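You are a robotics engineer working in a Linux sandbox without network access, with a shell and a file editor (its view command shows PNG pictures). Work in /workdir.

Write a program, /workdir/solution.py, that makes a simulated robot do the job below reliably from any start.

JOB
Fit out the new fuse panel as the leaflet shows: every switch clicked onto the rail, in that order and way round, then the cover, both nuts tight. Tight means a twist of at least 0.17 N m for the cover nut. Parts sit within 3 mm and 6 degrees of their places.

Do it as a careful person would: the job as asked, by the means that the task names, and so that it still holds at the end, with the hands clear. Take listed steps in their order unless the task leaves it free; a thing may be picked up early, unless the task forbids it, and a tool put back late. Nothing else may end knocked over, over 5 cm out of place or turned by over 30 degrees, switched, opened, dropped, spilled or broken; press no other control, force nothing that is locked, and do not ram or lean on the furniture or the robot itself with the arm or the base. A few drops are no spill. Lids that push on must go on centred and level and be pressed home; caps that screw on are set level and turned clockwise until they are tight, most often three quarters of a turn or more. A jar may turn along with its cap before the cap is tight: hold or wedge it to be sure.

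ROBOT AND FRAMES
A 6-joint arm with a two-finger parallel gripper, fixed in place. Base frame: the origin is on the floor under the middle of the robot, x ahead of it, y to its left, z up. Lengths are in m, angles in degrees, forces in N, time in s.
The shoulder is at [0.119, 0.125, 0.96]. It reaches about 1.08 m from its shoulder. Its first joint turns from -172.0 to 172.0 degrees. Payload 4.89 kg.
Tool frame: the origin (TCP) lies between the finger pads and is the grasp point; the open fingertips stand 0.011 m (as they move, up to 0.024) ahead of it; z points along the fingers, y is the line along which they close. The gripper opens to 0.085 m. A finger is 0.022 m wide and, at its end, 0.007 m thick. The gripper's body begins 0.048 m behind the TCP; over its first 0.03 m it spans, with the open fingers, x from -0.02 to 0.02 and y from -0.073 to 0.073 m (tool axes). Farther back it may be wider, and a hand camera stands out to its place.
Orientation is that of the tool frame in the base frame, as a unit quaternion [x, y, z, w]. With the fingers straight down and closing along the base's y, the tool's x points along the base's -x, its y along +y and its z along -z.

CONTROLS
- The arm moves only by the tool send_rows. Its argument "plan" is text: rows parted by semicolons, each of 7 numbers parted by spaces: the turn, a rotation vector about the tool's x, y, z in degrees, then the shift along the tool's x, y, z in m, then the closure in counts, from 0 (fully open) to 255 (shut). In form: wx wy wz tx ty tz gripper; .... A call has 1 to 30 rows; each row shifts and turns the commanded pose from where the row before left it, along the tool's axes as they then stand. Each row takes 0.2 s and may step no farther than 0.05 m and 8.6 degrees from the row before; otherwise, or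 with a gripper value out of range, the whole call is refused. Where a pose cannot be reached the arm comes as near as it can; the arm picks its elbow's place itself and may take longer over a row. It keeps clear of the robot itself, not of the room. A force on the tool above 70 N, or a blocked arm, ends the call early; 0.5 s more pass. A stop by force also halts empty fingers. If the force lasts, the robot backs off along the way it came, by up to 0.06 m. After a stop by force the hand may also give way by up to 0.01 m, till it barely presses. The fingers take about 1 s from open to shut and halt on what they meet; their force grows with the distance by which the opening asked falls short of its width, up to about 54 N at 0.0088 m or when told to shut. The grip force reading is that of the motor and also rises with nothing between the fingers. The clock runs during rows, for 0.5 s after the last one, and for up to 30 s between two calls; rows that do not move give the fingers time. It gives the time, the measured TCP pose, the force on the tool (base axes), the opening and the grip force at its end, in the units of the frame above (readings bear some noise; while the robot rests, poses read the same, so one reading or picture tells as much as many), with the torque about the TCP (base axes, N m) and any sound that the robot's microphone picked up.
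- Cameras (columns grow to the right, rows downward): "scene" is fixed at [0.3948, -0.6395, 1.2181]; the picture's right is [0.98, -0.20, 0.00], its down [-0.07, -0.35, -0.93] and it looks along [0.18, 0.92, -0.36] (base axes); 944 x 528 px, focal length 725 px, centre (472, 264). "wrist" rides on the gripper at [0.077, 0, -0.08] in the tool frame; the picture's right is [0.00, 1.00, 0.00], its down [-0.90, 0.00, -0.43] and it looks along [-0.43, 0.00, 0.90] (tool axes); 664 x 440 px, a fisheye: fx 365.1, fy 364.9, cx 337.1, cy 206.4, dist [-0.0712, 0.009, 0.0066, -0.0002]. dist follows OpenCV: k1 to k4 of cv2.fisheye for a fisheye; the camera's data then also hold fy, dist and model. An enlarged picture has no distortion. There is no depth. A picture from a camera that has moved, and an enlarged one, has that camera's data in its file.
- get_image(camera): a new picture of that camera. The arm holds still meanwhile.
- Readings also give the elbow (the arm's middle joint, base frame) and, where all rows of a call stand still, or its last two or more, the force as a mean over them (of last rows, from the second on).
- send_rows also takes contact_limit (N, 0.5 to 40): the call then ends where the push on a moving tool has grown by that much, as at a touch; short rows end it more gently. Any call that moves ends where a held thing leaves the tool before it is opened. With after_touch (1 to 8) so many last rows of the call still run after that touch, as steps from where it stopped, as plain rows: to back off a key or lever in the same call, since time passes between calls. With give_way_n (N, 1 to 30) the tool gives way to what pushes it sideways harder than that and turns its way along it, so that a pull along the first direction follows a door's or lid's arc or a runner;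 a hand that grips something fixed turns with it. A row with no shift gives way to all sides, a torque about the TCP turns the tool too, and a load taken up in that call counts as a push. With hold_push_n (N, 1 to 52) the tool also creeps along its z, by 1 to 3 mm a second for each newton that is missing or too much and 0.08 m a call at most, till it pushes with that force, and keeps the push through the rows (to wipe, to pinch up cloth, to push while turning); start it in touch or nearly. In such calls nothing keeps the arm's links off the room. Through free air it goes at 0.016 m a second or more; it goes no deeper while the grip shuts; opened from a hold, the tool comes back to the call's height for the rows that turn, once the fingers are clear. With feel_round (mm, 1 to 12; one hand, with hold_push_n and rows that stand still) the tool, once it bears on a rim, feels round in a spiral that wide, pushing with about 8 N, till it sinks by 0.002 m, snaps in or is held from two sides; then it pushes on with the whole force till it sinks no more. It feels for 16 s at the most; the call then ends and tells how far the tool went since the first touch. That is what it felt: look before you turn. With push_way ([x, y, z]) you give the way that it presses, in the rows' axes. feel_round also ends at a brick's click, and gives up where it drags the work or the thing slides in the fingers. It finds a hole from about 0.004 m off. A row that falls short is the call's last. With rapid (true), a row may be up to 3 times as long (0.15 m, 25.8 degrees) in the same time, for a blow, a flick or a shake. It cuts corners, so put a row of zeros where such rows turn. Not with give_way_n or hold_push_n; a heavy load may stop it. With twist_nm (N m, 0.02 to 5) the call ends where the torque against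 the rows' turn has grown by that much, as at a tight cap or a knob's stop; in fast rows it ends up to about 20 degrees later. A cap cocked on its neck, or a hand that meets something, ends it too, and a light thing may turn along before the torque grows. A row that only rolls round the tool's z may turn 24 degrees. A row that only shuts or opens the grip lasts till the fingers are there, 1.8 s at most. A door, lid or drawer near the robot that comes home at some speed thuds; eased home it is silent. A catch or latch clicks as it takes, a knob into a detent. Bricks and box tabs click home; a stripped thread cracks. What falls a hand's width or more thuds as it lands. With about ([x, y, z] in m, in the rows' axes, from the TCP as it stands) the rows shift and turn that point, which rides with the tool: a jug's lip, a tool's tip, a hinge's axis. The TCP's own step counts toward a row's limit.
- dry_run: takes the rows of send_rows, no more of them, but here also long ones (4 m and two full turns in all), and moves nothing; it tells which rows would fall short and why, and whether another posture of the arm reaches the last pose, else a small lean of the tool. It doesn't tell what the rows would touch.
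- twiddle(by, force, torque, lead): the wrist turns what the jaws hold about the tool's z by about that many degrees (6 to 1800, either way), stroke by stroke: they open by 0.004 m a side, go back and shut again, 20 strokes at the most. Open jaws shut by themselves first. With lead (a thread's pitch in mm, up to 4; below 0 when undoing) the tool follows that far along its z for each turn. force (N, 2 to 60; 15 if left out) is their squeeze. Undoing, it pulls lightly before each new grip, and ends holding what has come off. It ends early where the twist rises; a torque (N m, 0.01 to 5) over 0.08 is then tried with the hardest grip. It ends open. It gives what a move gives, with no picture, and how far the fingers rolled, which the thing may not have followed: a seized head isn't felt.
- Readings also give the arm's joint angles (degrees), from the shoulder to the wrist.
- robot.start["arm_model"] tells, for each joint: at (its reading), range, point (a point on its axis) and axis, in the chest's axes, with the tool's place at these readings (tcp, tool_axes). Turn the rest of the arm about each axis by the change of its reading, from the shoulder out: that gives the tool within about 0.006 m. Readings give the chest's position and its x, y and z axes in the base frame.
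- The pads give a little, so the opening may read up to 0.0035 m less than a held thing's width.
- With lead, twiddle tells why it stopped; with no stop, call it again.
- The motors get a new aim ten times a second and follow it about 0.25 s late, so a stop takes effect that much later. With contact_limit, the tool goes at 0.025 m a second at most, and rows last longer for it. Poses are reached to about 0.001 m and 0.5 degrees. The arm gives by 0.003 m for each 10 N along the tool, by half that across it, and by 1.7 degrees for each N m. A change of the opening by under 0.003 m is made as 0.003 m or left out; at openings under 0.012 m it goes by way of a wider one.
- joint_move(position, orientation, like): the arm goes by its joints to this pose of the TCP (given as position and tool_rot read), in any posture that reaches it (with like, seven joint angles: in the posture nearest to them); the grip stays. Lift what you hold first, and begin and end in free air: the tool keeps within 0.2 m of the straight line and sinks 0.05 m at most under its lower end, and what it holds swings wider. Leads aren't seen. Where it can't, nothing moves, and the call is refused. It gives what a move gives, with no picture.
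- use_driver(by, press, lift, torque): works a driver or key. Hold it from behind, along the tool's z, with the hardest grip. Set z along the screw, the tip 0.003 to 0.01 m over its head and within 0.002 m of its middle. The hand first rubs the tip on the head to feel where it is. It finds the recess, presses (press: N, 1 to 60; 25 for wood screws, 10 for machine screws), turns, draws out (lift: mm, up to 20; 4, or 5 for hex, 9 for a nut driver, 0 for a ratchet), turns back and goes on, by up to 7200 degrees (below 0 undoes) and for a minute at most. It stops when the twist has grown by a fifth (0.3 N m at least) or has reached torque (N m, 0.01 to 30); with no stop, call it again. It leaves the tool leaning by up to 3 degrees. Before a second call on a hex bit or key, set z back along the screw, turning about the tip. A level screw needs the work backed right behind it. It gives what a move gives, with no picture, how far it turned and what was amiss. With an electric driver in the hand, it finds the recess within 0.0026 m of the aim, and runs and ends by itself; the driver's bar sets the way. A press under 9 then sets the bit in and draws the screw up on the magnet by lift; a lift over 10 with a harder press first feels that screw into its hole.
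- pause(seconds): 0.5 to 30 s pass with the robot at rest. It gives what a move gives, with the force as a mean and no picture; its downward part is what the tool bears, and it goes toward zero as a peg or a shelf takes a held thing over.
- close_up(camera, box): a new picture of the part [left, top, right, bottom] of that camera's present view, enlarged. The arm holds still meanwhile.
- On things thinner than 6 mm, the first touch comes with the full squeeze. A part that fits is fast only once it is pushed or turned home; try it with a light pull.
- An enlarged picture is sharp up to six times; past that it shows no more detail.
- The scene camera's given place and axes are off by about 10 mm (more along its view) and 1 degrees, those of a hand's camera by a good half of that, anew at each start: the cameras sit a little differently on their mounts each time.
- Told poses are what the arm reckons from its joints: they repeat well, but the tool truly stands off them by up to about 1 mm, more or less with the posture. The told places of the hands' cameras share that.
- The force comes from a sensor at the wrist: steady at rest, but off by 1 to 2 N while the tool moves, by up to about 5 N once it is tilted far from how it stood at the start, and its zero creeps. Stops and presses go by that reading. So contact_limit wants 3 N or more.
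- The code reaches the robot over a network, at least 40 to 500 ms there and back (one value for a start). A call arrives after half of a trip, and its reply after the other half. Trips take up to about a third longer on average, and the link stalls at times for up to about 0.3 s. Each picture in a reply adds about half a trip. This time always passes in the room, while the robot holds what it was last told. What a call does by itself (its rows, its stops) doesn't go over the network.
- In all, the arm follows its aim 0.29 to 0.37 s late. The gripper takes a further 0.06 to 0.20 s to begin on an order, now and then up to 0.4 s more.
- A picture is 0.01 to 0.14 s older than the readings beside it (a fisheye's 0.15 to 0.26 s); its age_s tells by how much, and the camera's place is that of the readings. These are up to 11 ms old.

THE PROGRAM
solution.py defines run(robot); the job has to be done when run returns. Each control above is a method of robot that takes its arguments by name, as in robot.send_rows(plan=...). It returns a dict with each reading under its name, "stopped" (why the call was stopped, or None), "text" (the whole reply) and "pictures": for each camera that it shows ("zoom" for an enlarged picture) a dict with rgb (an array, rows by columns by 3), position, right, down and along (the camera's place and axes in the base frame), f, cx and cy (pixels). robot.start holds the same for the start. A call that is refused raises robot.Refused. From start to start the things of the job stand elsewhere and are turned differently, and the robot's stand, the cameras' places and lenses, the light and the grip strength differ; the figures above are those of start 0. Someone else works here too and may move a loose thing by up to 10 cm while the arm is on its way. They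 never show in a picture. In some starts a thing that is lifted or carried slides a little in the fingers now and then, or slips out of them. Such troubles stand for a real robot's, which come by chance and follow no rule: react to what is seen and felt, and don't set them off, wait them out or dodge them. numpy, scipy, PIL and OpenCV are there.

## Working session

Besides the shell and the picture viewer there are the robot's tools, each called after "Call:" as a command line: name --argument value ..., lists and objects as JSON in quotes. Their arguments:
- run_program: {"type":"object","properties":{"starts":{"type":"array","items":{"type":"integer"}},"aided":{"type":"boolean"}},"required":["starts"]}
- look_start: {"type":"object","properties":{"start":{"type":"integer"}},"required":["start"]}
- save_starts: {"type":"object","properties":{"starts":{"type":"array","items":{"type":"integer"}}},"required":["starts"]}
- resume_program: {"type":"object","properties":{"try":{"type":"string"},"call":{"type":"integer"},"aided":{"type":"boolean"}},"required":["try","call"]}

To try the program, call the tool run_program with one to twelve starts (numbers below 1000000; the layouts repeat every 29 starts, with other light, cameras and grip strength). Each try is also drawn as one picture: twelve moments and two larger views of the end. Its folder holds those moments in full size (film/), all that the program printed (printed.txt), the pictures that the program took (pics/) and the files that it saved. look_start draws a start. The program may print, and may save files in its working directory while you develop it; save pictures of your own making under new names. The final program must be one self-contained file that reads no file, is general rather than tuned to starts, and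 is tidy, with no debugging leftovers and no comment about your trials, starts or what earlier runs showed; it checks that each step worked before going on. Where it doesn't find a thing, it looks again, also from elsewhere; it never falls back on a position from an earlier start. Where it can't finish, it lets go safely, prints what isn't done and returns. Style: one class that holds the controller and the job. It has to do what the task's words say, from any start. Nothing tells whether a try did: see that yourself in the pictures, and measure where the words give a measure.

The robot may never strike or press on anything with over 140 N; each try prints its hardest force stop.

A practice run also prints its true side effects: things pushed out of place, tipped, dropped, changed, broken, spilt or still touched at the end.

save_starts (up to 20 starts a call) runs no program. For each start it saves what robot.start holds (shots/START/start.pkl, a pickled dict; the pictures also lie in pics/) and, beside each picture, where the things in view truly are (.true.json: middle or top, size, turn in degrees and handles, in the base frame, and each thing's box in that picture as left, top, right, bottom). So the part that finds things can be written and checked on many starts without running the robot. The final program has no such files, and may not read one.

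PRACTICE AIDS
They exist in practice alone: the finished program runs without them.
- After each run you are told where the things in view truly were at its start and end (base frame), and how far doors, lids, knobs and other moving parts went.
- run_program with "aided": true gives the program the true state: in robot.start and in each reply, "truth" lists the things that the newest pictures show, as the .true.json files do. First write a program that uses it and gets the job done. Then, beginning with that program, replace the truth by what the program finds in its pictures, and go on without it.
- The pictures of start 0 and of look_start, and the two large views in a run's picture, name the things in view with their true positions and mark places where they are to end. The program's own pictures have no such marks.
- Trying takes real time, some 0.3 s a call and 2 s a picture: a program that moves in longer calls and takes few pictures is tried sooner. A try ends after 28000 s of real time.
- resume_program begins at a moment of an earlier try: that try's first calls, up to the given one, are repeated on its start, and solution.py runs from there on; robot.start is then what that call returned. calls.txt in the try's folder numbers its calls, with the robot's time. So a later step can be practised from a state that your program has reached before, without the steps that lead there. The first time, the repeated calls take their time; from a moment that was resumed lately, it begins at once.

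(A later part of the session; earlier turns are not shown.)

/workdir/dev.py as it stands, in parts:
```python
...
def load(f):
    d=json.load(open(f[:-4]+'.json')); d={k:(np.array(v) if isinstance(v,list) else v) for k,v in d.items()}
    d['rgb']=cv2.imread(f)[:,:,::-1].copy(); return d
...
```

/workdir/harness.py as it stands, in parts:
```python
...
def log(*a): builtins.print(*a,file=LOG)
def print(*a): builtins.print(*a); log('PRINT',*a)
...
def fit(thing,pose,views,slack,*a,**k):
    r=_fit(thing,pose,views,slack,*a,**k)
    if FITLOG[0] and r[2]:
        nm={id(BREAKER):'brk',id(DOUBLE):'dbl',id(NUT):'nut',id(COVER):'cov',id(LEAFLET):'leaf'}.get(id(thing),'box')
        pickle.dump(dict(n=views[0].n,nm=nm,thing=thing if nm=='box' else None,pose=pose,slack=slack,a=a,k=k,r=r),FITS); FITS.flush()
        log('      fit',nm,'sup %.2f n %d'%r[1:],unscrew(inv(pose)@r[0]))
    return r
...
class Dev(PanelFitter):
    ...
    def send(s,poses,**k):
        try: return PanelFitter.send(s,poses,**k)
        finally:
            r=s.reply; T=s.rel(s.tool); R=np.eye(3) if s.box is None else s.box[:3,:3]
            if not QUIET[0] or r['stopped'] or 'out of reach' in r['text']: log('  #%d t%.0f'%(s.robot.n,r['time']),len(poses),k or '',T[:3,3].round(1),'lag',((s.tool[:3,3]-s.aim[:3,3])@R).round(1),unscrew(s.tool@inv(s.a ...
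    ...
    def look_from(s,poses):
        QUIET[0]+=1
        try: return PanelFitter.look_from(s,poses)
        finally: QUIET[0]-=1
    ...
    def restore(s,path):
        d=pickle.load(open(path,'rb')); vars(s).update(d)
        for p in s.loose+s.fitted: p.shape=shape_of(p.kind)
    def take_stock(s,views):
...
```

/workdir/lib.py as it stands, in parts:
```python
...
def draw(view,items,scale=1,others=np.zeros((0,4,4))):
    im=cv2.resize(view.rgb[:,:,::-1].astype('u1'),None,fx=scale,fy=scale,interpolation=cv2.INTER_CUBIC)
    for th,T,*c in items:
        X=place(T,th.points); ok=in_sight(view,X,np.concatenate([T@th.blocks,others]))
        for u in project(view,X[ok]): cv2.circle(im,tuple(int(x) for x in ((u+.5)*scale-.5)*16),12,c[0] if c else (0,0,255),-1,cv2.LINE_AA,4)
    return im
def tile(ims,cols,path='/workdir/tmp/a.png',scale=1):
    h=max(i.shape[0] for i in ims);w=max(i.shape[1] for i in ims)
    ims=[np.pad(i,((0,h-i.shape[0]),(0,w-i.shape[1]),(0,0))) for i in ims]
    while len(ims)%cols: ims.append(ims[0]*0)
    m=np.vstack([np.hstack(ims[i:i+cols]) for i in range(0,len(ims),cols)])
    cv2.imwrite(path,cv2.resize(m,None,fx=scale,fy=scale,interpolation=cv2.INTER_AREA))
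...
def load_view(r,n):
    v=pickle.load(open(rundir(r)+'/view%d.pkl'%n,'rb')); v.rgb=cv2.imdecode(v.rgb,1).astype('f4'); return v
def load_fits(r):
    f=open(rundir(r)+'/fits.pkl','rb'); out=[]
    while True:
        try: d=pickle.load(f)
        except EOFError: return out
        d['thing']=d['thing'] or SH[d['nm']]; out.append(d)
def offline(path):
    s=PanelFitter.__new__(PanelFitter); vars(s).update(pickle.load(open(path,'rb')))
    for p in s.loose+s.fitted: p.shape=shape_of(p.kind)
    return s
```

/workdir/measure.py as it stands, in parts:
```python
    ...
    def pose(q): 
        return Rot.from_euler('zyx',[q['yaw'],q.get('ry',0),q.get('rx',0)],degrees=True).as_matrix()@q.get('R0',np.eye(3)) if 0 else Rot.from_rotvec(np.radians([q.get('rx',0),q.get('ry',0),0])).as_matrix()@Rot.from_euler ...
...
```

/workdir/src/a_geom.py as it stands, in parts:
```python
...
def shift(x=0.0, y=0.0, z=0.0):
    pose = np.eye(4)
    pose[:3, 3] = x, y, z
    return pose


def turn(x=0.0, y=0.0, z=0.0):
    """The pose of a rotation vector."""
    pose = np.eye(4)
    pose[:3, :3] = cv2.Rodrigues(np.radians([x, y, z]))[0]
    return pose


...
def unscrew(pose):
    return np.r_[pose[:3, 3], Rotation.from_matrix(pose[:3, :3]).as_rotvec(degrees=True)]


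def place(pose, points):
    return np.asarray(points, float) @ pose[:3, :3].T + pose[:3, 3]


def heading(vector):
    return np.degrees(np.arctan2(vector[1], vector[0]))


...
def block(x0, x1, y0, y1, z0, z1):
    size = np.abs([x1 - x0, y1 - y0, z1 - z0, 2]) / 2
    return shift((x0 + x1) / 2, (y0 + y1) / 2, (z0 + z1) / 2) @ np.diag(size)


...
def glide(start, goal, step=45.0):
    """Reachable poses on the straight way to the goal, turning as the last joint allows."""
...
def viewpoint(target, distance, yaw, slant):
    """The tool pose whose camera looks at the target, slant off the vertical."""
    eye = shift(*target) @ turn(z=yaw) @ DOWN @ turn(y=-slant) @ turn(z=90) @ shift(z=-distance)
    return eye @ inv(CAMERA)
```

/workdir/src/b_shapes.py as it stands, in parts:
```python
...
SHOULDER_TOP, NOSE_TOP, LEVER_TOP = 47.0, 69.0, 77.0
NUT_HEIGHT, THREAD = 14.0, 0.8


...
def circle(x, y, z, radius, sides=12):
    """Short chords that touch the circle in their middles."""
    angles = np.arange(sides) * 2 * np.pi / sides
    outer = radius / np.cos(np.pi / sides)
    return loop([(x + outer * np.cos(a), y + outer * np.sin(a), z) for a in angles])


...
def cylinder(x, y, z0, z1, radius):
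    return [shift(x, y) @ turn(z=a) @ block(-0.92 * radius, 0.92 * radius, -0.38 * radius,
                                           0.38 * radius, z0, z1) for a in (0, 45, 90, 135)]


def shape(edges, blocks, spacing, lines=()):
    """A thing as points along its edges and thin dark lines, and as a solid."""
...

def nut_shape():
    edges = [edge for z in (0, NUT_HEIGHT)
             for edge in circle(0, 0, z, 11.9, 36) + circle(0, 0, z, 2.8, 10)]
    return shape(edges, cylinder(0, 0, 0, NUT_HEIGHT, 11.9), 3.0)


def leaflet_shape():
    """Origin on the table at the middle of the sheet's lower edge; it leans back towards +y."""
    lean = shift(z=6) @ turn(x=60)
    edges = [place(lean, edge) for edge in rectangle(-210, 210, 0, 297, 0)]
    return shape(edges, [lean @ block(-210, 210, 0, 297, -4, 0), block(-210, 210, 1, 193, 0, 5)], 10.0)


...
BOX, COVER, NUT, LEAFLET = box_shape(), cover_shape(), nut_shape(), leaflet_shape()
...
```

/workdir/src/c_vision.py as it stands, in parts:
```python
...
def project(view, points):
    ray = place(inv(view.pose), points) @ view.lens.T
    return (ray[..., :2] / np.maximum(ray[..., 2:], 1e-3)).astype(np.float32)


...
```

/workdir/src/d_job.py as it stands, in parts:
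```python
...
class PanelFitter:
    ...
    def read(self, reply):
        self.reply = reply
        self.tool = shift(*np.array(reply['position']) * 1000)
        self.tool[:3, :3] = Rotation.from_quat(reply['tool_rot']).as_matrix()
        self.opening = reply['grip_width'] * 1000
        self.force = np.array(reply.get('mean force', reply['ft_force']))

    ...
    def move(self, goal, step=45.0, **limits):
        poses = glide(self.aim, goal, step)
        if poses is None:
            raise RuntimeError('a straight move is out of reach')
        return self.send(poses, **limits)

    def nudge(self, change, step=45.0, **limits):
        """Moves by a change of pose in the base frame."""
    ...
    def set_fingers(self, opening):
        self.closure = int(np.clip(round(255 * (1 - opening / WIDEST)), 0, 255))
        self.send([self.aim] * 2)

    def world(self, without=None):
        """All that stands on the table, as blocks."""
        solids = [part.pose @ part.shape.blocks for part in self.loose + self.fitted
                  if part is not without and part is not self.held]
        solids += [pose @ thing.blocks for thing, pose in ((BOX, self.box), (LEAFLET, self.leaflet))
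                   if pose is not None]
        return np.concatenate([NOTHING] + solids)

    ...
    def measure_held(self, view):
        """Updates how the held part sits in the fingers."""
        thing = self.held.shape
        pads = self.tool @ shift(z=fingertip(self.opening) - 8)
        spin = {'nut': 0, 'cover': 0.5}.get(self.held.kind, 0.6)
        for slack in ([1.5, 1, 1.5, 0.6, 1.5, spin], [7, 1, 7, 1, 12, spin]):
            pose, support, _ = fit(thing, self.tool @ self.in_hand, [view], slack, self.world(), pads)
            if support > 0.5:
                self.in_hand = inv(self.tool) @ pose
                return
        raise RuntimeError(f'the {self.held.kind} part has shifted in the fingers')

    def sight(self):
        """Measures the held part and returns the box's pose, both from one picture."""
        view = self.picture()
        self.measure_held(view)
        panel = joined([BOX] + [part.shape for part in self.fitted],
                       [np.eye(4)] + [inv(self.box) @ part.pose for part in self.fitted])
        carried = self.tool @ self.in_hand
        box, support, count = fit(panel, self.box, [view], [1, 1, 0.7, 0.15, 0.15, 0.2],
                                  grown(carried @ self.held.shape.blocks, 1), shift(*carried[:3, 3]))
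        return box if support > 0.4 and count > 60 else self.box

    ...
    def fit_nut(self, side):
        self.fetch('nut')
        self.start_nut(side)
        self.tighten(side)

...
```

```bash
cd /workdir && ls runs/023_start4/state*; cat > solution.py <<'E'
exec(open('/workdir/harness.py').read())
def run(robot):
    d=Dev(robot); d.restore('/workdir/runs/023_start4/state_fit_nut-1_20.pkl')
    nut=min([p for p in d.loose if p.kind=='nut'],key=lambda p:p.pose[0,3])
    d.set_fingers(85)
    for yaw in (0,90,180,270):
        for slant,dist in ((15,150),(65,170)):
            r=d.look_from([viewpoint(nut.pose[:3,3]+[0,0,7],dist+k,yaw+j,slant) for k in (0,20,40) for j in (0,20,-20)])
            print(yaw,slant,len(r))
E
```

```text
runs/023_start4/state_fit_cover_0.pkl
runs/023_start4/state_fit_nut-1_20.pkl
```

Call:
resume_program --try "023_start4" --call 20

```text
start 4: the program crashed; ended at 33 s after 2 calls; force stops 0; side effects: none; picture: runs/024_start4/film.png
truly, at the start (base frame, m): fuse panel cover middle [0.495, 0.192, 0.749], turned -42.0 degrees; main switch middle [1.027, 0.092, 0.758], turned 98.0 degrees; earth trip switch middle [0.446, 0.529, 0.758], turned 25.0 degrees; grey breaker middle [0.334, 0.47, 0.779], turned -74.0 degrees; grey breaker middle [0.846, 0.029, 0.779], turned -71.0 degrees; blue breaker middle [0.646, 0.043, 0.779], turned -44.0 degrees; blue breaker middle [0.332, 0.604, 0.779], turned -22.0 degrees; orange breaker middle [0.735, 0.069, 0.779], turned -53.0 degrees; green breaker middle [0.381, 0.371, 0.779], turned -29.0 degrees; yellow breaker middle [0.251, 0.491, 0.779], turned -56.0 degrees; green breaker middle [0.816, 0.215, 0.779], turned -63.0 degrees; cover nut middle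 [0.291, 0.331, 0.747], turned -140.0 degrees; cover nut middle [0.645, -0.042, 0.747], turned 74.0 degrees
truly, at the end (base frame, m): fuse panel cover middle [0.495, 0.192, 0.749], turned -42.0 degrees; main switch middle [1.027, 0.092, 0.758], turned 98.0 degrees; earth trip switch middle [0.446, 0.529, 0.758], turned 25.0 degrees; grey breaker middle [0.334, 0.47, 0.779], turned -74.0 degrees; grey breaker middle [0.846, 0.029, 0.779], turned -71.0 degrees; blue breaker middle [0.646, 0.043, 0.779], turned -44.0 degrees; blue breaker middle [0.332, 0.604, 0.779], turned -22.0 degrees; orange breaker middle [0.735, 0.069, 0.779], turned -53.0 degrees; green breaker middle [0.381, 0.371, 0.779], turned -29.0 degrees; yellow breaker middle [0.251, 0.491, 0.779], turned -56.0 degrees; green breaker middle [0.816, 0.215, 0.779], turned -63.0 degrees; cover nut middle [0.291, 0.331, 0.747], turned -140.0 degrees; cover nut middle [0.645, -0.042, 0.747], turned 74.0 degrees
Traceback (most recent call last):
  File "solution.py", line 8, in run
    r=d.look_from([viewpoint(nut.pose[:3,3]+[0,0,7],dist+k,yaw+j,slant) for k in (0,20,40) for j in (0,20,-20)])
  File "<string>", line 37, in look_from
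  File "/workdir/src/d_job.py", line 151, in look_from
    self.travel(pose)
    ~~~~~~~~~~~^^^^^^
  File "/workdir/src/d_job.py", line 134, in travel
    self.send(poses + [goal])
    ~~~~~~~~~^^^^^^^^^^^^^^^^
  File "<string>", line 27, in send
  File "/workdir/src/d_job.py", line 53, in send
    raise RuntimeError(stopped or 'the arm fell short')
RuntimeError: the arm fell short
```

```bash
cd /workdir && python3 - <<'E'
p='harness.py'; s=open(p).read()
s=s.replace("""        d=pickle.load(open(path,'rb')); vars(s).update(d)
""","""        path=glob.glob(path)[0]; d=pickle.load(open(path,'rb')); vars(s).update(d); s.robot.n=int(path[:-4].split('_')[-1])
""")
open(p,'w').write(s)
E
mv runs/023_start4/state_fit_nut-1_20.pkl runs/023_start4/state_fit_nut-1_368.pkl; sed -i 's/nut-1_20/nut-1_368/' solution.py; sed -n '366,370p' runs/023_start4/calls.txt
```

```text
366 558.9 s send_rows
367 560.3 s send_rows
368 561.9 s send_rows
369 563.4 s send_rows
370 566.8 s send_rows
```

Call:
resume_program --try "023_start4" --call 368

```text
start 4: the program ran to its end; ended at 595 s after 16 calls; force stops 0; side effects: none; picture: runs/025_start4/film.png
truly, at the start (base frame, m): fuse panel cover middle [0.495, 0.192, 0.749], turned -42.0 degrees; main switch middle [1.027, 0.092, 0.758], turned 98.0 degrees; earth trip switch middle [0.446, 0.529, 0.758], turned 25.0 degrees; grey breaker middle [0.334, 0.47, 0.779], turned -74.0 degrees; grey breaker middle [0.846, 0.029, 0.779], turned -71.0 degrees; blue breaker middle [0.646, 0.043, 0.779], turned -44.0 degrees; blue breaker middle [0.332, 0.604, 0.779], turned -22.0 degrees; orange breaker middle [0.735, 0.069, 0.779], turned -53.0 degrees; green breaker middle [0.381, 0.371, 0.779], turned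 -29.0 degrees; yellow breaker middle [0.251, 0.491, 0.779], turned -56.0 degrees; green breaker middle [0.816, 0.215, 0.779], turned -63.0 degrees; cover nut middle [0.291, 0.331, 0.747], turned -140.0 degrees; cover nut middle [0.645, -0.042, 0.747], turned 74.0 degrees
truly, at the end (base frame, m): fuse panel cover middle [0.615, 0.332, 0.815], turned -45.0 degrees; main switch middle [0.551, 0.397, 0.796], turned -45.0 degrees; earth trip switch middle [0.577, 0.371, 0.796], turned -45.0 degrees; grey breaker middle [0.609, 0.339, 0.796], turned -45.0 degrees; grey breaker middle [0.596, 0.352, 0.796], turned -45.0 degrees; blue breaker middle [0.622, 0.326, 0.796], turned -45.0 degrees; blue breaker middle [0.634, 0.313, 0.796], turned -45.0 degrees; orange breaker middle [0.647, 0.3, 0.796], turned -45.0 degrees; green breaker middle [0.66, 0.287, 0.796], turned -45.0 degrees; yellow breaker middle [0.673, 0.274, 0.796], turned -45.0 degrees; green breaker middle [0.686, 0.262, 0.796], turned -45.0 degrees; cover nut middle [0.291, 0.331, 0.747], turned -140.0 degrees; cover nut middle [0.645, -0.042, 0.747], turned 74.0 degrees
0 15 1
0 65 1
90 15 1
90 65 0
180 15 1
180 65 1
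270 15 1
270 65 1
```

```bash
cd /workdir && cat > tmp/t1.py <<'E'
exec(open('/workdir/lib.py').read())
from scipy.optimize import minimize
V=[load_view(25,int(f.split('view')[-1][:-4])) for f in sorted(glob.glob('runs/025*/view*.pkl'))]
s=offline('runs/021_start4/state_fit_cover_348.pkl')
x0,y0=290.65,330.85
G=[]
for v in V:
    g=cv2.GaussianBlur(np.log(v.rgb+30),(0,0),.8); G.append(np.sqrt(np.sqrt((cv2.Sobel(g,-1,1,0)**2+cv2.Sobel(g,-1,0,1)**2).sum(2))))
def score(x,y,r,z,half,idx=range(7)):
    t=0
    for i in idx:
        v,g=V[i],G[i]
        a0=np.radians(heading(v.pose[:3,3]-[x,y,0])); a=a0+np.linspace(-half,half,120)
        u=project(v,np.c_[x+r*np.cos(a),y+r*np.sin(a),np.full(120,s.table+z)][None])
        t+=cv2.remap(g,u,None,cv2.INTER_LINEAR).mean()
    return t
def best(f,x0,sp):
    rng=np.random.default_rng(0); R=[minimize(lambda p:-f(p),x0+rng.uniform(-1,1,len(x0))*sp,method='Nelder-Mead') for _ in range(15)]
    R.sort(key=lambda r:r.fun); return [(r.x.round(2),round(r.fun,2)) for r in R[:3]]
b=best(lambda p:score(x0+p[0]-5,y0+p[1]-5,p[2],p[3],np.pi),np.array([5,5,11.2,14.]),np.array([1,1,.7,1.])); print('top',b)
x,y=x0+b[0][0][0]-5,y0+b[0][0][1]-5; print(x,y)
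print('hole',best(lambda p:score(x,y,p[0],p[1],np.pi),np.array([2.8,14.]),np.array([.4,1.])))
print('bottom',best(lambda p:score(x,y,p[0],p[1]-5,1.3,(1,4,6)),np.array([11.6,6.]),np.array([.7,2.])))
ims=[]
for i in (0,1,3,4,5,6):
    v=V[i]; c=project(v,np.array([[x,y,747]]))[0].astype(int); im=draw(v,[(NUT,shift(x,y,s.table))],5)
    ims.append(im[c[1]*5-200:c[1]*5+200,c[0]*5-200:c[0]*5+200])
tile(ims,3)
E
python3 tmp/t1.py
```

```text
top [(array([ 5.35,  4.8 , 11.07, 14.03]), np.float64(-9.77)), (array([ 5.35,  4.81, 11.07, 14.03]), np.float64(-9.77)), (array([ 5.35,  4.81, 11.06, 14.03]), np.float64(-9.77))]
291.0 330.65000000000003
hole [(array([ 2.84, 14.11]), np.float64(-15.82)), (array([ 2.84, 14.11]), np.float64(-15.82)), (array([ 2.84, 14.11]), np.float64(-15.82))]
bottom [(array([8.64, 4.78]), np.float64(-3.27)), (array([8.64, 4.79]), np.float64(-3.27)), (array([8.68, 4.83]), np.float64(-3.27))]
```

View /workdir/tmp/a.png

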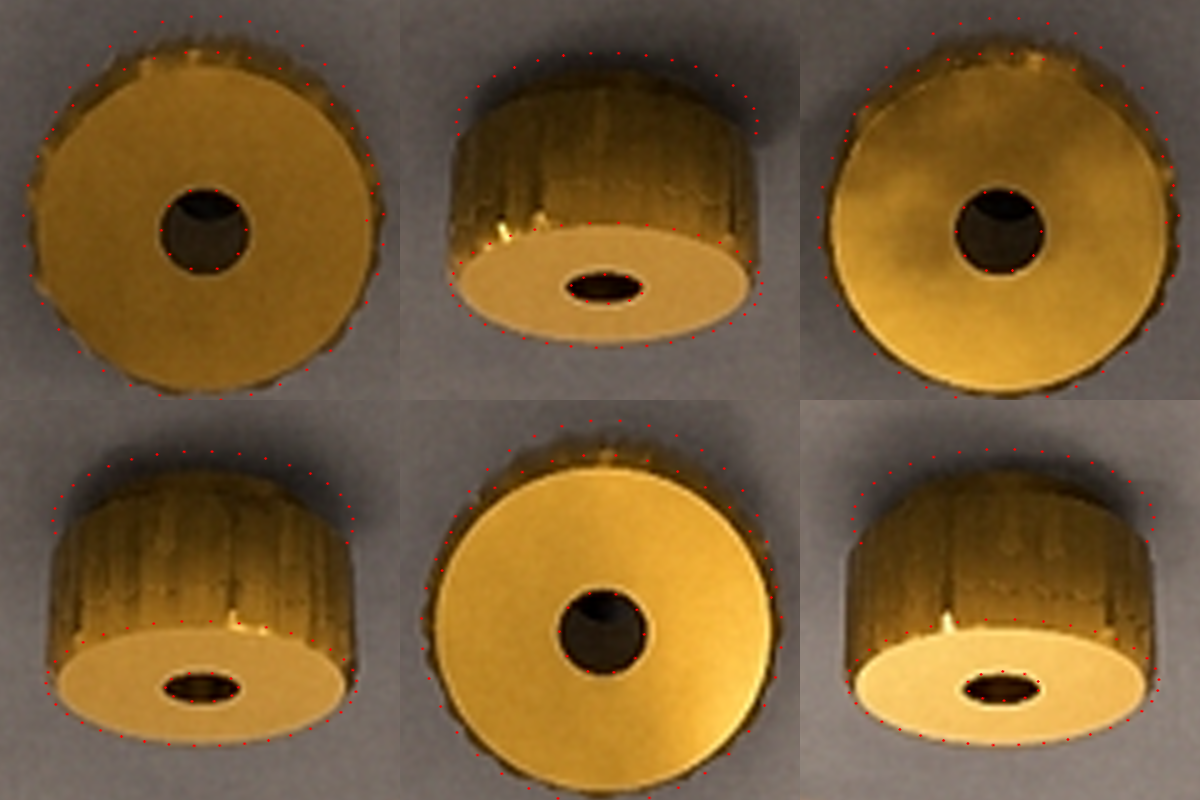

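```bash
cd /workdir && python3 - <<'E'
p='src/b_shapes.py'; s=open(p).read()
old=s[s.index("def nut_shape"):s.index("def leaflet_shape")]
new='''def nut_shape():
    """Origin under the middle: a knurled barrel on a narrower foot."""
    edges = (circle(0, 0, 14, 11.07, 36) + circle(0, 0, 2.9, 11.85, 36) + circle(0, 0, 0, 8.8, 24)
             + circle(0, 0, 14, 2.84, 14) + circle(0, 0, 0, 2.84, 14))
    blocks = cylinder(0, 0, 2.9, 14, 11.9) + [turn(z=a) @ block(-6.2, 6.2, -6.2, 6.2, 0, 4) for a in (0, 45)]
    return shape(edges, blocks, 3.0)


'''
s=s.replace(old,new)
s=s.replace("NUT_HEIGHT, THREAD = 14.0, 0.8\n","")
open(p,'w').write(s)
E
cat > tmp/t1.py <<'E'
exec(open('/workdir/lib.py').read())
fits=load_fits(23); ims=[]
P0=None
for n in (23,26,32,34):
    d=[f for f in fits if f['n']==n and f['nm']=='nut'][0]; v=load_view(23,n)
    if n<30: pose=shift(291,330.65,740.04); H=inv(v.tool)@pose; sl=[[4,4,.4,0,0,0]]; fr=None
    else: pose=v.tool@H; sl=[[.5,.5,.5,.5,1,0],[1.5,1,1.5,.6,1.5,0],[7,1,7,1,12,0]]; fr=v.tool@shift(z=16)
    for x in sl:
        r=fit(NUT,pose,[v],x,d['a'][0],fr); print(n,x,'%.2f'%r[1],r[2],unscrew(inv(v.tool)@r[0]@inv(inv(v.tool)@pose)@shift(z=16))-[0,0,16,0,0,0])
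    c=project(v,place(r[0],[[0,0,7]]))[0].astype(int); im=draw(v,[(NUT,r[0])],3)
    ims.append(im[c[1]*3-200:c[1]*3+200,c[0]*3-200:c[0]*3+200])
tile(ims,4)
E
python3 tmp/t1.py
```

```text
23 [4, 4, 0.4, 0, 0, 0] 0.87 71 [-0.34 -0.2   0.05  0.   -0.   -0.  ]
26 [4, 4, 0.4, 0, 0, 0] 0.87 70 [-0.42 -0.2   0.04  0.   -0.   -0.  ]
32 [0.5, 0.5, 0.5, 0.5, 1, 0] 0.86 69 [-0.59 -0.61 -0.32  0.03 -0.3   0.  ]
32 [1.5, 1, 1.5, 0.6, 1.5, 0] 0.87 69 [-0.77 -0.65 -0.09  0.03 -0.48  0.  ]
32 [7, 1, 7, 1, 12, 0] 0.87 69 [-0.89 -0.66  0.1   0.07 -0.89  0.  ]
34 [0.5, 0.5, 0.5, 0.5, 1, 0] 0.83 68 [-0.74 -0.21 -0.37  0.02 -0.25  0.  ]
34 [1.5, 1, 1.5, 0.6, 1.5, 0] 0.86 69 [-1.06 -0.24  0.02  0.07 -0.46 -0.  ]
34 [7, 1, 7, 1, 12, 0] 0.87 69 [-1.27 -0.26  0.33  0.17 -0.93 -0.  ]
```

View /workdir/tmp/a.png

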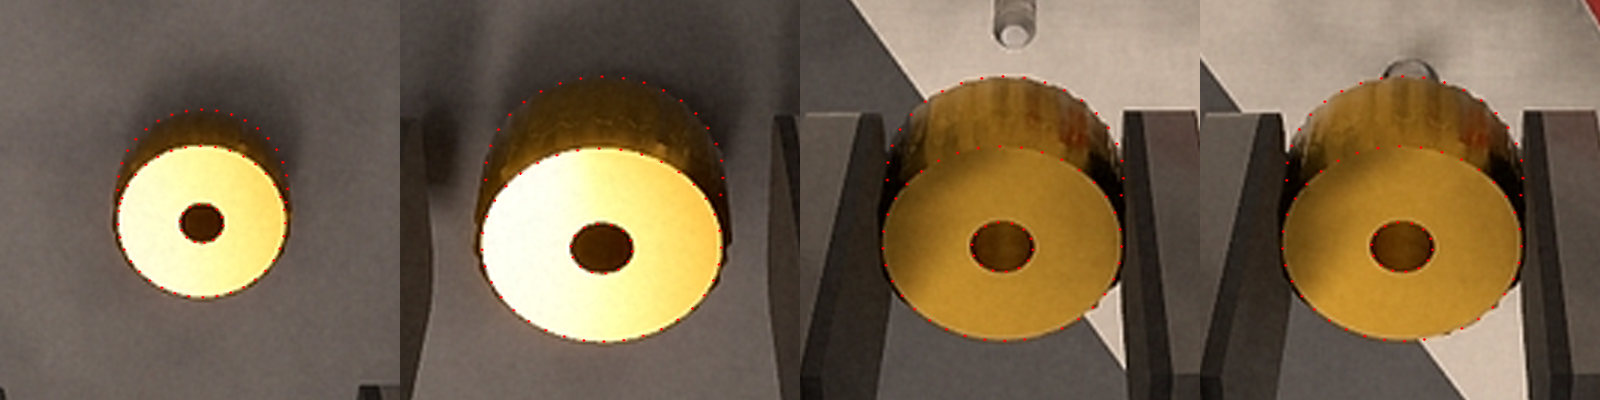

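```bash
cd /workdir && cat > tmp/t1.py <<'E'
exec(open('/workdir/lib.py').read())
for n in sorted(int(f.split('view')[-1][:-4]) for f in glob.glob('runs/021_start4/view*.pkl'))[10:40]:
    v=load_view('21',n) if 0 else pickle.load(open('runs/021_start4/view%d.pkl'%n,'rb'))
    print(n,unscrew(inv(v.tool)@v.told@inv(CAMERA)),end=' | ' if n%2 else '\n')
E
python3 tmp/t1.py; cat runs/021_start4/pics/$(ls runs/021_start4/pics | sed -n 61p)
```

```text
24 [-0.37  0.07 -0.07  0.06 -0.12 -0.01]
26 [-0.    0.27 -0.22 -0.01 -0.08  0.04]
28 [ 0.12  0.15 -0.05 -0.   -0.05 -0.  ]
30 [ 0.33 -0.2   0.11  0.01 -0.19 -0.08]
32 [-0.06 -0.54  0.18  0.08  0.01 -0.01]
34 [-0.53 -0.28  0.04  0.1  -0.04 -0.02]
37 [ 0.17  0.16 -0.21 -0.06 -0.06 -0.  ] | 40 [-0.13  0.01 -0.34 -0.06 -0.05  0.01]
45 [ 0.21  0.18  0.01  0.1  -0.14 -0.01] | 47 [ 0.2  -0.2  -0.06 -0.02 -0.05  0.06] | 52 [-0.15 -0.05  0.1  -0.05 -0.08  0.06]
55 [-0.36  0.47  0.13  0.07 -0.13  0.03] | 58 [-0.31  0.45  0.04 -0.03 -0.07  0.03]
63 [-0.4   0.12 -0.08  0.03 -0.13  0.08] | 65 [-0.11 -0.09 -0.1  -0.11  0.2   0.05] | 70 [ 0.4   0.68 -0.1   0.03 -0.08  0.02]
73 [-0.41 -0.07 -0.11  0.01 -0.08 -0.08] | 76 [ 0.01 -0.18 -0.39  0.03 -0.06 -0.1 ]
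81 [ 0.02 -0.02  0.24  0.04 -0.04 -0.04] | 84 [-0.11 -0.21 -0.21  0.03 -0.08 -0.05]
100 [-0.56  0.03  0.28  0.06 -0.05  0.07]
103 [-0.72  0.08  0.27  0.05 -0.15 -0.05] | 109 [-0.41 -0.31 -0.46  0.01 -0.12  0.06] | 111 [-0.2  -0.21 -0.26  0.14 -0.09  0.  ] | 116 [-0.38 -0.16 -0.15 -0.03 -0.11  0.02]
119 [-0.33 -0.29 -0.03  0.06 -0.03  0.07] | 122 [-0.52 -0.09 -0.02 -0.02 -0.1  -0.09]
127 [-0.2  -0.2  -0.03  0.02 -0.08 -0.03] | 130 [-0.25 -0.13 -0.02  0.05 -0.09 -0.04]
137 [-0.02 -0.49 -0.08  0.03 -0.04 -0.05] | {"position": [0.5003, 0.4527, 0.9946], "right": [0.7145, 0.6997, -0.0008], "down": [0.632, -0.645, 0.4297], "along": [0.3001, -0.3074, -0.903], "f": 444.6, "cx": 343.4, "cy": 332.7, "age_s": 0.205}
```

```bash
cd /workdir && cat > solution.py <<'E'
exec(open('/workdir/harness.py').read())
def run(robot):
    d=Dev(robot); d.restore('/workdir/runs/023_start4/state_fit_nut-1_368.pkl')
    rng=np.random.default_rng(0)
    for size in (30,30,3,3,.5,.5,.5):
        for extra in (0,2):
            g=shift(*(rng.normal(size=3)*size*[1,1,.3]))@d.aim
            QUIET[0]=1
            d.send(glide(d.aim,g)+[g]*extra); out=[unscrew(inv(g)@d.tool)[:3]]
            for i in range(3):
                d.send([g]); out.append(unscrew(inv(g)@d.tool)[:3])
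            log(size,extra,*out)
E
```

```text
(no output)
```

Call:
resume_program --try "023_start4" --call 368

```text
start 4: the program ran to its end; ended at 621 s after 56 calls; force stops 0; side effects: none; picture: runs/026_start4/film.png
truly, at the start (base frame, m): fuse panel cover middle [0.495, 0.192, 0.749], turned -42.0 degrees; main switch middle [1.027, 0.092, 0.758], turned 98.0 degrees; earth trip switch middle [0.446, 0.529, 0.758], turned 25.0 degrees; grey breaker middle [0.334, 0.47, 0.779], turned -74.0 degrees; grey breaker middle [0.846, 0.029, 0.779], turned -71.0 degrees; blue breaker middle [0.646, 0.043, 0.779], turned -44.0 degrees; blue breaker middle [0.332, 0.604, 0.779], turned -22.0 degrees; orange breaker middle [0.735, 0.069, 0.779], turned -53.0 degrees; green breaker middle [0.381, 0.371, 0.779], turned -29.0 degrees; yellow breaker middle [0.251, 0.491, 0.779], turned -56.0 degrees; green breaker middle [0.816, 0.215, 0.779], turned -63.0 degrees; cover nut middle [0.291, 0.331, 0.747], turned -140.0 degrees; cover nut middle [0.645, -0.042, 0.747], turned 74.0 degrees
truly, at the end (base frame, m): fuse panel cover middle [0.615, 0.332, 0.815], turned -45.0 degrees; main switch middle [0.551, 0.397, 0.796], turned -45.0 degrees; earth trip switch middle [0.577, 0.371, 0.796], turned -45.0 degrees; grey breaker middle [0.609, 0.339, 0.796], turned -45.0 degrees; grey breaker middle [0.596, 0.352, 0.796], turned -45.0 degrees; blue breaker middle [0.622, 0.326, 0.796], turned -45.0 degrees; blue breaker middle [0.634, 0.313, 0.796], turned -45.0 degrees; orange breaker middle [0.647, 0.3, 0.796], turned -45.0 degrees; green breaker middle [0.66, 0.287, 0.796], turned -45.0 degrees; yellow breaker middle [0.673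, 0.274, 0.796], turned -45.0 degrees; green breaker middle [0.686, 0.262, 0.796], turned -45.0 degrees; cover nut middle [0.291, 0.331, 0.747], turned -140.0 degrees; cover nut middle [0.645, -0.042, 0.747], turned 74.0 degrees; fuse panel leaflet middle [0.839, 0.441, 0.873], turned -50.0 degrees
```

```bash
cd /workdir && cat runs/026_start4/log.txt
```

```text
30 0 [ 0.62  0.07 -0.92] [ 0.62  0.07 -0.92] [ 0.62  0.07 -0.92] [ 0.62  0.07 -0.92]
30 2 [ 0.92  0.58 -0.96] [ 0.99  0.65 -0.86] [ 0.92  0.58 -0.86] [ 0.92  0.58 -0.86]
30 0 [ 0.57  0.76 -0.29] [ 0.43  0.2  -0.4 ] [ 0.43  0.2  -0.4 ] [ 0.43  0.2  -0.4 ]
30 2 [ 0.8  -0.33 -0.43] [ 0.87 -0.26 -0.33] [ 0.87 -0.26 -0.43] [ 0.87 -0.26 -0.33]
3 0 [ 0.93  0.33 -0.45] [ 0.79  0.33 -0.35] [ 0.79  0.33 -0.35] [ 0.79  0.33 -0.45]
3 2 [ 0.82  0.36 -0.73] [ 0.82  0.35 -0.63] [ 0.82  0.35 -0.63] [ 0.82  0.35 -0.63]
3 0 [ 0.54  0.45 -0.75] [ 0.4   0.46 -0.95] [ 0.4   0.46 -0.95] [ 0.4   0.46 -0.95]
3 2 [ 1.03  0.37 -0.43] [ 1.03  0.38 -0.53] [ 1.03  0.37 -0.43] [ 1.1   0.45 -0.53]
0.5 0 [ 0.54  0.66 -0.74] [ 0.54  0.66 -0.64] [ 0.54  0.66 -0.64] [ 0.54  0.66 -0.64]
0.5 2 [ 1.08  0.44 -0.61] [ 1.08  0.44 -0.51] [ 1.08  0.44 -0.51] [ 1.08  0.44 -0.51]
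0.5 0 [ 0.8   0.87 -0.53] [ 0.8   0.87 -0.53] [ 0.8   0.87 -0.53] [ 0.8   0.87 -0.53]
0.5 2 [ 0.92  0.6  -0.48] [ 0.92  0.6  -0.48] [ 0.92  0.6  -0.48] [ 0.92  0.6  -0.48]
0.5 0 [ 0.73  0.88 -0.36] [ 0.73  0.88 -0.36] [ 0.73  0.88 -0.36] [ 0.73  0.88 -0.36]
0.5 2 [ 1.13 -0.06 -0.24] [ 1.13 -0.06 -0.24] [ 1.13 -0.06 -0.24] [ 1.13 -0.06 -0.24]
```

```bash
cd /workdir && python3 - <<'E'
p='src/d_job.py'; s=open(p).read()
s=s.replace("""        return self.send(poses, **limits)

    def nudge""","""        return self.send(poses + [goal] * (0 if limits else 2), **limits)      # still rows to settle

    def nudge""")
s=s.replace("self.send(poses + [goal])\n","self.send(poses + [goal] * 2)\n")
old=s[s.index("        for slack in ([1.5, 1, 1.5, 0.6"):s.index("    def sight(self)")]
new='''        near, far = (fit(thing, self.tool @ self.in_hand, [view], slack, self.world(), pads) for slack in
                     ([0.6, 0.6, 0.6, 0.6, 1, spin], [7, 1, 7, 1, 12, spin]))
        pose, support, _ = far if far[1] > near[1] + 0.04 else near
        if support < 0.48:
            raise RuntimeError(f'the {self.held.kind} part has shifted in the fingers')
        self.in_hand = inv(self.tool) @ pose

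'''
s=s.replace(old,new)
open(p,'w').write(s)
E
cat > solution.py <<'E'
exec(open('/workdir/harness.py').read())
def run(robot):
    d=Dev(robot); d.restore('/workdir/runs/023_start4/state_fit_nut-1_368.pkl')
    try: d.fit_nut(-1)
    except RuntimeError as e: print(e)
E
```

```text
(no output)
```

Call:
resume_program --try "023_start4" --call 368

```text
start 4: the program ran to its end; ended at 849 s after 139 calls; force stops 0; side effects: none; picture: runs/027_start4/film.png
truly, at the start (base frame, m): fuse panel cover middle [0.495, 0.192, 0.749], turned -42.0 degrees; main switch middle [1.027, 0.092, 0.758], turned 98.0 degrees; earth trip switch middle [0.446, 0.529, 0.758], turned 25.0 degrees; grey breaker middle [0.334, 0.47, 0.779], turned -74.0 degrees; grey breaker middle [0.846, 0.029, 0.779], turned -71.0 degrees; blue breaker middle [0.646, 0.043, 0.779], turned -44.0 degrees; blue breaker middle [0.332, 0.604, 0.779], turned -22.0 degrees; orange breaker middle [0.735, 0.069, 0.779], turned -53.0 degrees; green breaker middle [0.381, 0.371, 0.779], turned -29.0 degrees; yellow breaker middle [0.251, 0.491, 0.779], turned -56.0 degrees; green breaker middle [0.816, 0.215, 0.779], turned -63.0 degrees; cover nut middle [0.291, 0.331, 0.747], turned -140.0 degrees; cover nut middle [0.645, -0.042, 0.747], turned 74.0 degrees
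truly, at the end (base frame, m): fuse panel cover middle [0.615, 0.332, 0.815], turned -45.0 degrees; main switch middle [0.551, 0.397, 0.796], turned -45.0 degrees; earth trip switch middle [0.577, 0.371, 0.796], turned -45.0 degrees; grey breaker middle [0.609, 0.339, 0.796], turned -45.0 degrees; grey breaker middle [0.596, 0.352, 0.796], turned -45.0 degrees; blue breaker middle [0.622, 0.326, 0.796], turned -45.0 degrees; blue breaker middle [0.634, 0.313, 0.796], turned -45.0 degrees; orange breaker middle [0.647, 0.3, 0.796], turned -45.0 degrees; green breaker middle [0.66, 0.287, 0.796], turned -45.0 degrees; yellow breaker middle [0.673, 0.274, 0.796], turned -45.0 degrees; green breaker middle [0.686, 0.262, 0.796], turned -45.0 degrees; cover nut middle [0.52, 0.428, 0.816], turned 103.0 degrees; cover nut middle [0.645, -0.042, 0.747], turned 74.0 degrees; fuse panel leaflet middle [0.839, 0.441, 0.873], turned -50.0 degrees
```

```bash
cd /workdir && grep -v "fit brk\|MEASURE" runs/027_start4/log.txt | sed 's/{.hold_push_n.: 5, .twist_nm.: 0.15}//' | cut -c1-150 | sed -n '12,66p'; tail -16 runs/027_start4/log.txt | cut -c1-170
```

```text
  #376 t575 5  [-227.6 -230.3   42. ] lag [ 0.1 -0.2  0.2] [ 0.19 -0.17 -0.05] F [-0.4  0.2  0.4] w24.0   
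  #377 t576 3  [-227.4 -230.4   69.7] lag [ 0.2 -0.3 -0.1] [ 0.09 -0.21 -0.05] F [-0.2  0.4  0.5] w24.0   
  #379 t585 37  [-135.7   -0.6  139.3] lag [-0.7 -0.5  1.5] [-0.07 -0.09 -0.09] F [-0.5 -0.   0.4] w24.0   
SIGHT #379
      fit nut sup 0.87 n 70 [ 0.43  0.14  0.05 -0.05 -0.28 -0.  ]
      fit nut sup 0.88 n 70 [ 0.92  0.12 -0.43 -0.1  -0.91 -0.  ]
   slide [-0.35  0.17 -0.03  0.14 -0.07 -0.05]
      fit box sup 0.71 n 463 [ 0.36  0.06  0.47  0.21 -0.08 -0.03]
  #381 t587 3  [-135.     0.1  119.2] lag [-0.3 -0.   1.2] [-0.07 -0.09 -0.06] F [-0.1 -0.3  0.5] w24.0   
SIGHT #381
      fit nut sup 0.85 n 68 [ 0.01  0.08 -0.2  -0.07 -0.16 -0.  ]
      fit nut sup 0.86 n 68 [ 0.43  0.03 -0.64 -0.19 -0.68 -0.  ]
   slide [-0.28  0.28  0.17  0.21 -0.23 -0.05]
      fit box sup 0.72 n 384 [ 0.25  0.03  0.47  0.21 -0.07 -0.07]
  #383 t589 3  [-134.6    0.4  116.9] lag [0.2 0.1 0.6] [-0.07 -0.09 -0.02] F [-1.2  0.3  0.4] w24.0   
  #384 t591 9 {'contact_limit': 4} [-134.5    0.4  104.7] lag [0.3 0.1 1.4] [-0.07 -0.09 -0.02] F [-0.4  0.1  0.5] w24.0   
  #385 t593 5 {'hold_push_n': 5} [-135.     0.1  103.9] lag [-0.2 -0.2  0.6] [-0.16 -0.02 -0.02] F [-0.5 -0.8  3.2] w24.0   
  #386 t594 2  [-135.     0.2  103.8] lag [-0.2 -0.1  0.5] [-0.07  0.09 -0.01] F [-0.1 -0.4  3.2] w24.0   
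      M [0.02, 0.02, 0.03] -140.26755503641155 -54.080180439212036
  #387 t596 2  [-135.2    0.4  103.7] lag [-0.4  0.1  0.4] [-0.05  0.1   0.05] F [0.  0.  4.1] w24.0   
      M [0.0, 0.05, 0.03] -116.32718057401077 -78.01156558256076
  #388 t597 2  [-135.2    0.5  103.7] lag [-0.4  0.2  0.4] [-0.04 -0.25 -0.18] F [-1.1 -0.8  6. ] w24.0   
      M [-0.06, -0.05, 0.03] -91.9524092334524 -102.24919110071154
  #389 t598 2  [-135.2    0.6  103.6] lag [-0.4  0.3  0.3] [-0.11 -0.01  0.13] F [-0.7  0.1  4.9] w24.0   
      M [-0.1, -0.01, 0.04] -68.34856022434712 -125.9359683023353
  #390 t599 2  [-135.     0.7  103.6] lag [-0.1  0.4  0.3] [-0.11  0.02  0.09] F [-0.3  0.6  4. ] w24.0   
      M [-0.12, 0.04, 0.03] -44.33844202137863 -149.9728599332054
  #391 t600 2  [-134.9    0.8  103.5] lag [-0.1  0.5  0.2] [-0.15 -0.07 -0.03] F [-0.1 -0.4  4.1] w24.0   
      M [-0.02, -0.03, 0.03] -20.18800855322919 -174.09238599805147
  #392 t602 2  [-134.7    0.6  103.5] lag [0.1 0.3 0.2] [ 0.14 -0.22 -0.02] F [-0.6 -0.1  4.1] w24.0   
      M [-0.04, -0.01, 0.03] 3.8177991214469467 161.91412357064837
  #393 t603 2  [-134.7    0.6  103.4] lag [0.1 0.3 0.1] [ 0.08 -0.08  0.14] F [-0.6  0.4  3.7] w24.0   
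      M [-0.13, 0.01, 0.03] 27.60241421277381 138.07406916964484
  #394 t604 2  [-134.6    0.5  103.4] lag [0.2 0.2 0.1] [ 0.06 -0.09  0.07] F [-0.1  0.4  3.6] w24.0   
      M [-0.08, 0.06, 0.02] 51.674140407900744 114.00209257627266
  #395 t605 2  [-134.5    0.5  103. ] lag [ 0.3  0.2 -0.3] [ 0.04 -0.11  0.02] F [-1.  -0.3  3.5] w24.0   
      M [-0.11, -0.06, 0.04] 75.71720815992896 89.95266688962288
  #396 t606 2  [-134.5    0.4  103. ] lag [ 0.3  0.1 -0.3] [-0.09 -0.13 -0.02] F [-0.8 -0.4  3.3] w24.0   
      M [-0.05, -0.07, 0.03] 99.77386181060675 65.91656161748004
  #397 t608 2  [-134.5    0.3  102.9] lag [ 0.3 -0.  -0.4] [-0.11  0.    0.13] F [-0.7 -0.3  3.4] w24.0   
      M [-0.07, -0.03, 0.04] 123.5812910146396 42.06395915314595
  #398 t609 2  [-134.6    0.2  102.8] lag [ 0.2 -0.1 -0.5] [-0.11  0.03 -0.12] F [-1.5 -0.6  6.7] w24.0   
      M [-0.15, -0.05, 0.03] 147.82776317575724 17.812758163591447
  #399 t611 2  [-135.3    0.1  103.1] lag [-0.5 -0.2 -0.2] [-0.11  0.03 -0.28] F [-2.3  0.1  1.3] w29.6   
  #400 t612 3  [-135.2    0.4  131.4] lag [-0.4  0.1 -1.9] [ 0.14 -0.39  0.13] F [-0.8 -0.6  0.7] w29.6   
  #401 t615 12  [-135.4    0.4  125.9] lag [-0.6  0.1 -2.8] [ 0.24 -0.27  0.16] F [-0.6  0.4  1.1] w29.6   
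  #402 t618 7 {'contact_limit': 6} [-134.8    0.4   96.2] lag [-0.   0.1 -2.5] [ 0.24 -0.27  0.16] F [-0.7 -0.1  1.2] w29.6   
  #403 t620 7  [-135.     0.5   96.3] lag [-0.2  0.2 -2.4] [ 0.31 -0.19  0.15] F [-0.3  0.6  0.8] w29.6   
  #404 t621 2  [-135.     0.4   96.3] lag [-0.2  0.1 -2.4] [ 0.31 -0.19  0.15] F [-0.1  0.5  1. ] w23.7   
  #405 t624 8 {'twist_nm': 0.25} [-135.     0.5   96.1] lag [-0.2  0.2 -2.6] [ 0.01 -0.11  0.23] F [0.1 1.1 1.4] w23.7   
      M [-0.12, 0.11, 0.03]
  #406 t625 2  [-135.     0.5   96.2] lag [-0.2  0.2 -2.5] [ 0.01 -0.11  0.23] F [0.1 1.  1.1] w30.4   
  #407 t628 12  [-135.2    0.4   96.2] lag [-0.4  0.1 -2.5] [0.25 0.06 0.15] F [-0.3  0.2  0.7] w30.4   
  #408 t630 2  [-135.1    0.3   96.3] lag [-0.3 -0.  -2.4] [0.25 0.06 0.15] F [-0.  -0.4  0.6] w23.7   
  #409 t632 8 {'twist_nm': 0.25} [-135.1    0.6   96.1] lag [-0.3  0.3 -2.6] [ 0.01 -0.11  0.15] F [-0.5 -0.5  1.6] w23.7   
  #495 t825 12  [-135.2    0.2   96. ] lag [-0.4 -0.1 -2.7] [-0.    0.    0.03] F [-0.4  0.5  0.6] w30.4   
  #496 t826 2  [-135.     0.1   96. ] lag [-0.2 -0.2 -2.7] [ 0.    0.   -0.08] F [0.1 0.  1.1] w24.0   
  #497 t829 8 {'twist_nm': 0.25} [-135.     0.4   95.8] lag [-0.2  0.1 -2.9] [-0.    0.    0.23] F [-0.8  0.2  1.2] w24.0   
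      M [-0.12, -0.09, 0.01]
  #498 t830 2  [-135.     0.4   95.8] lag [-0.2  0.1 -2.9] [-0.    0.    0.23] F [-0.7  0.1  1.4] w29.6   
  #499 t833 12  [-135.2    0.4   95.9] lag [-0.4  0.1 -2.8] [ 0.16 -0.01  0.15] F [-0.6  0.8  1.2] w29.6   
  #500 t835 2  [-135.     0.1   95.9] lag [-0.2 -0.2 -2.8] [ 0.07 -0.09  0.15] F [-0.1  0.5  1.3] w23.7   
  #501 t837 8 {'twist_nm': 0.25} [-135.     0.5   95.7] lag [-0.2  0.2 -3. ] [-0.12  0.11 -0.01] F [-1.3  0.4  1.6] w23.7   
      M [-0.18, -0.14, 0.02]
  #502 t839 2  [-135.1    0.4   95.7] lag [-0.3  0.1 -3. ] [-0.12  0.11 -0.01] F [-1.5  0.2  1.6] w30.4   
  #503 t842 12  [-135.2    0.3   96.2] lag [-0.4 -0.  -2.5] [ 0.07 -0.09  0.15] F [-0.9  0.   0.2] w30.4   
  #504 t844 2  [-135.     0.1   96.2] lag [-0.2 -0.2 -2.5] [ 0.07 -0.09  0.15] F [-0.3 -0.4  0.1] w23.7   
  #505 t846 8 {'twist_nm': 0.25} [-135.2    0.4   96.1] lag [0. 0. 0.] [0. 0. 0.] F [-0.6 -0.2  1.8] w23.2  stopped in row 8: the torque grew by the amount as 
      M [-0.17, 0.11, -0.23]
  #506 t847 2  [-135.2    0.4   96.1] lag [0. 0. 0.] [0.   0.   0.67] F [-0.3 -0.3  0.8] w30.4   
  #507 t849 4  [-135.2    0.5  156.4] lag [0.  0.1 0.3] [0.   0.   0.67] F [-0.5 -0.2  1.1] w30.4   
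```

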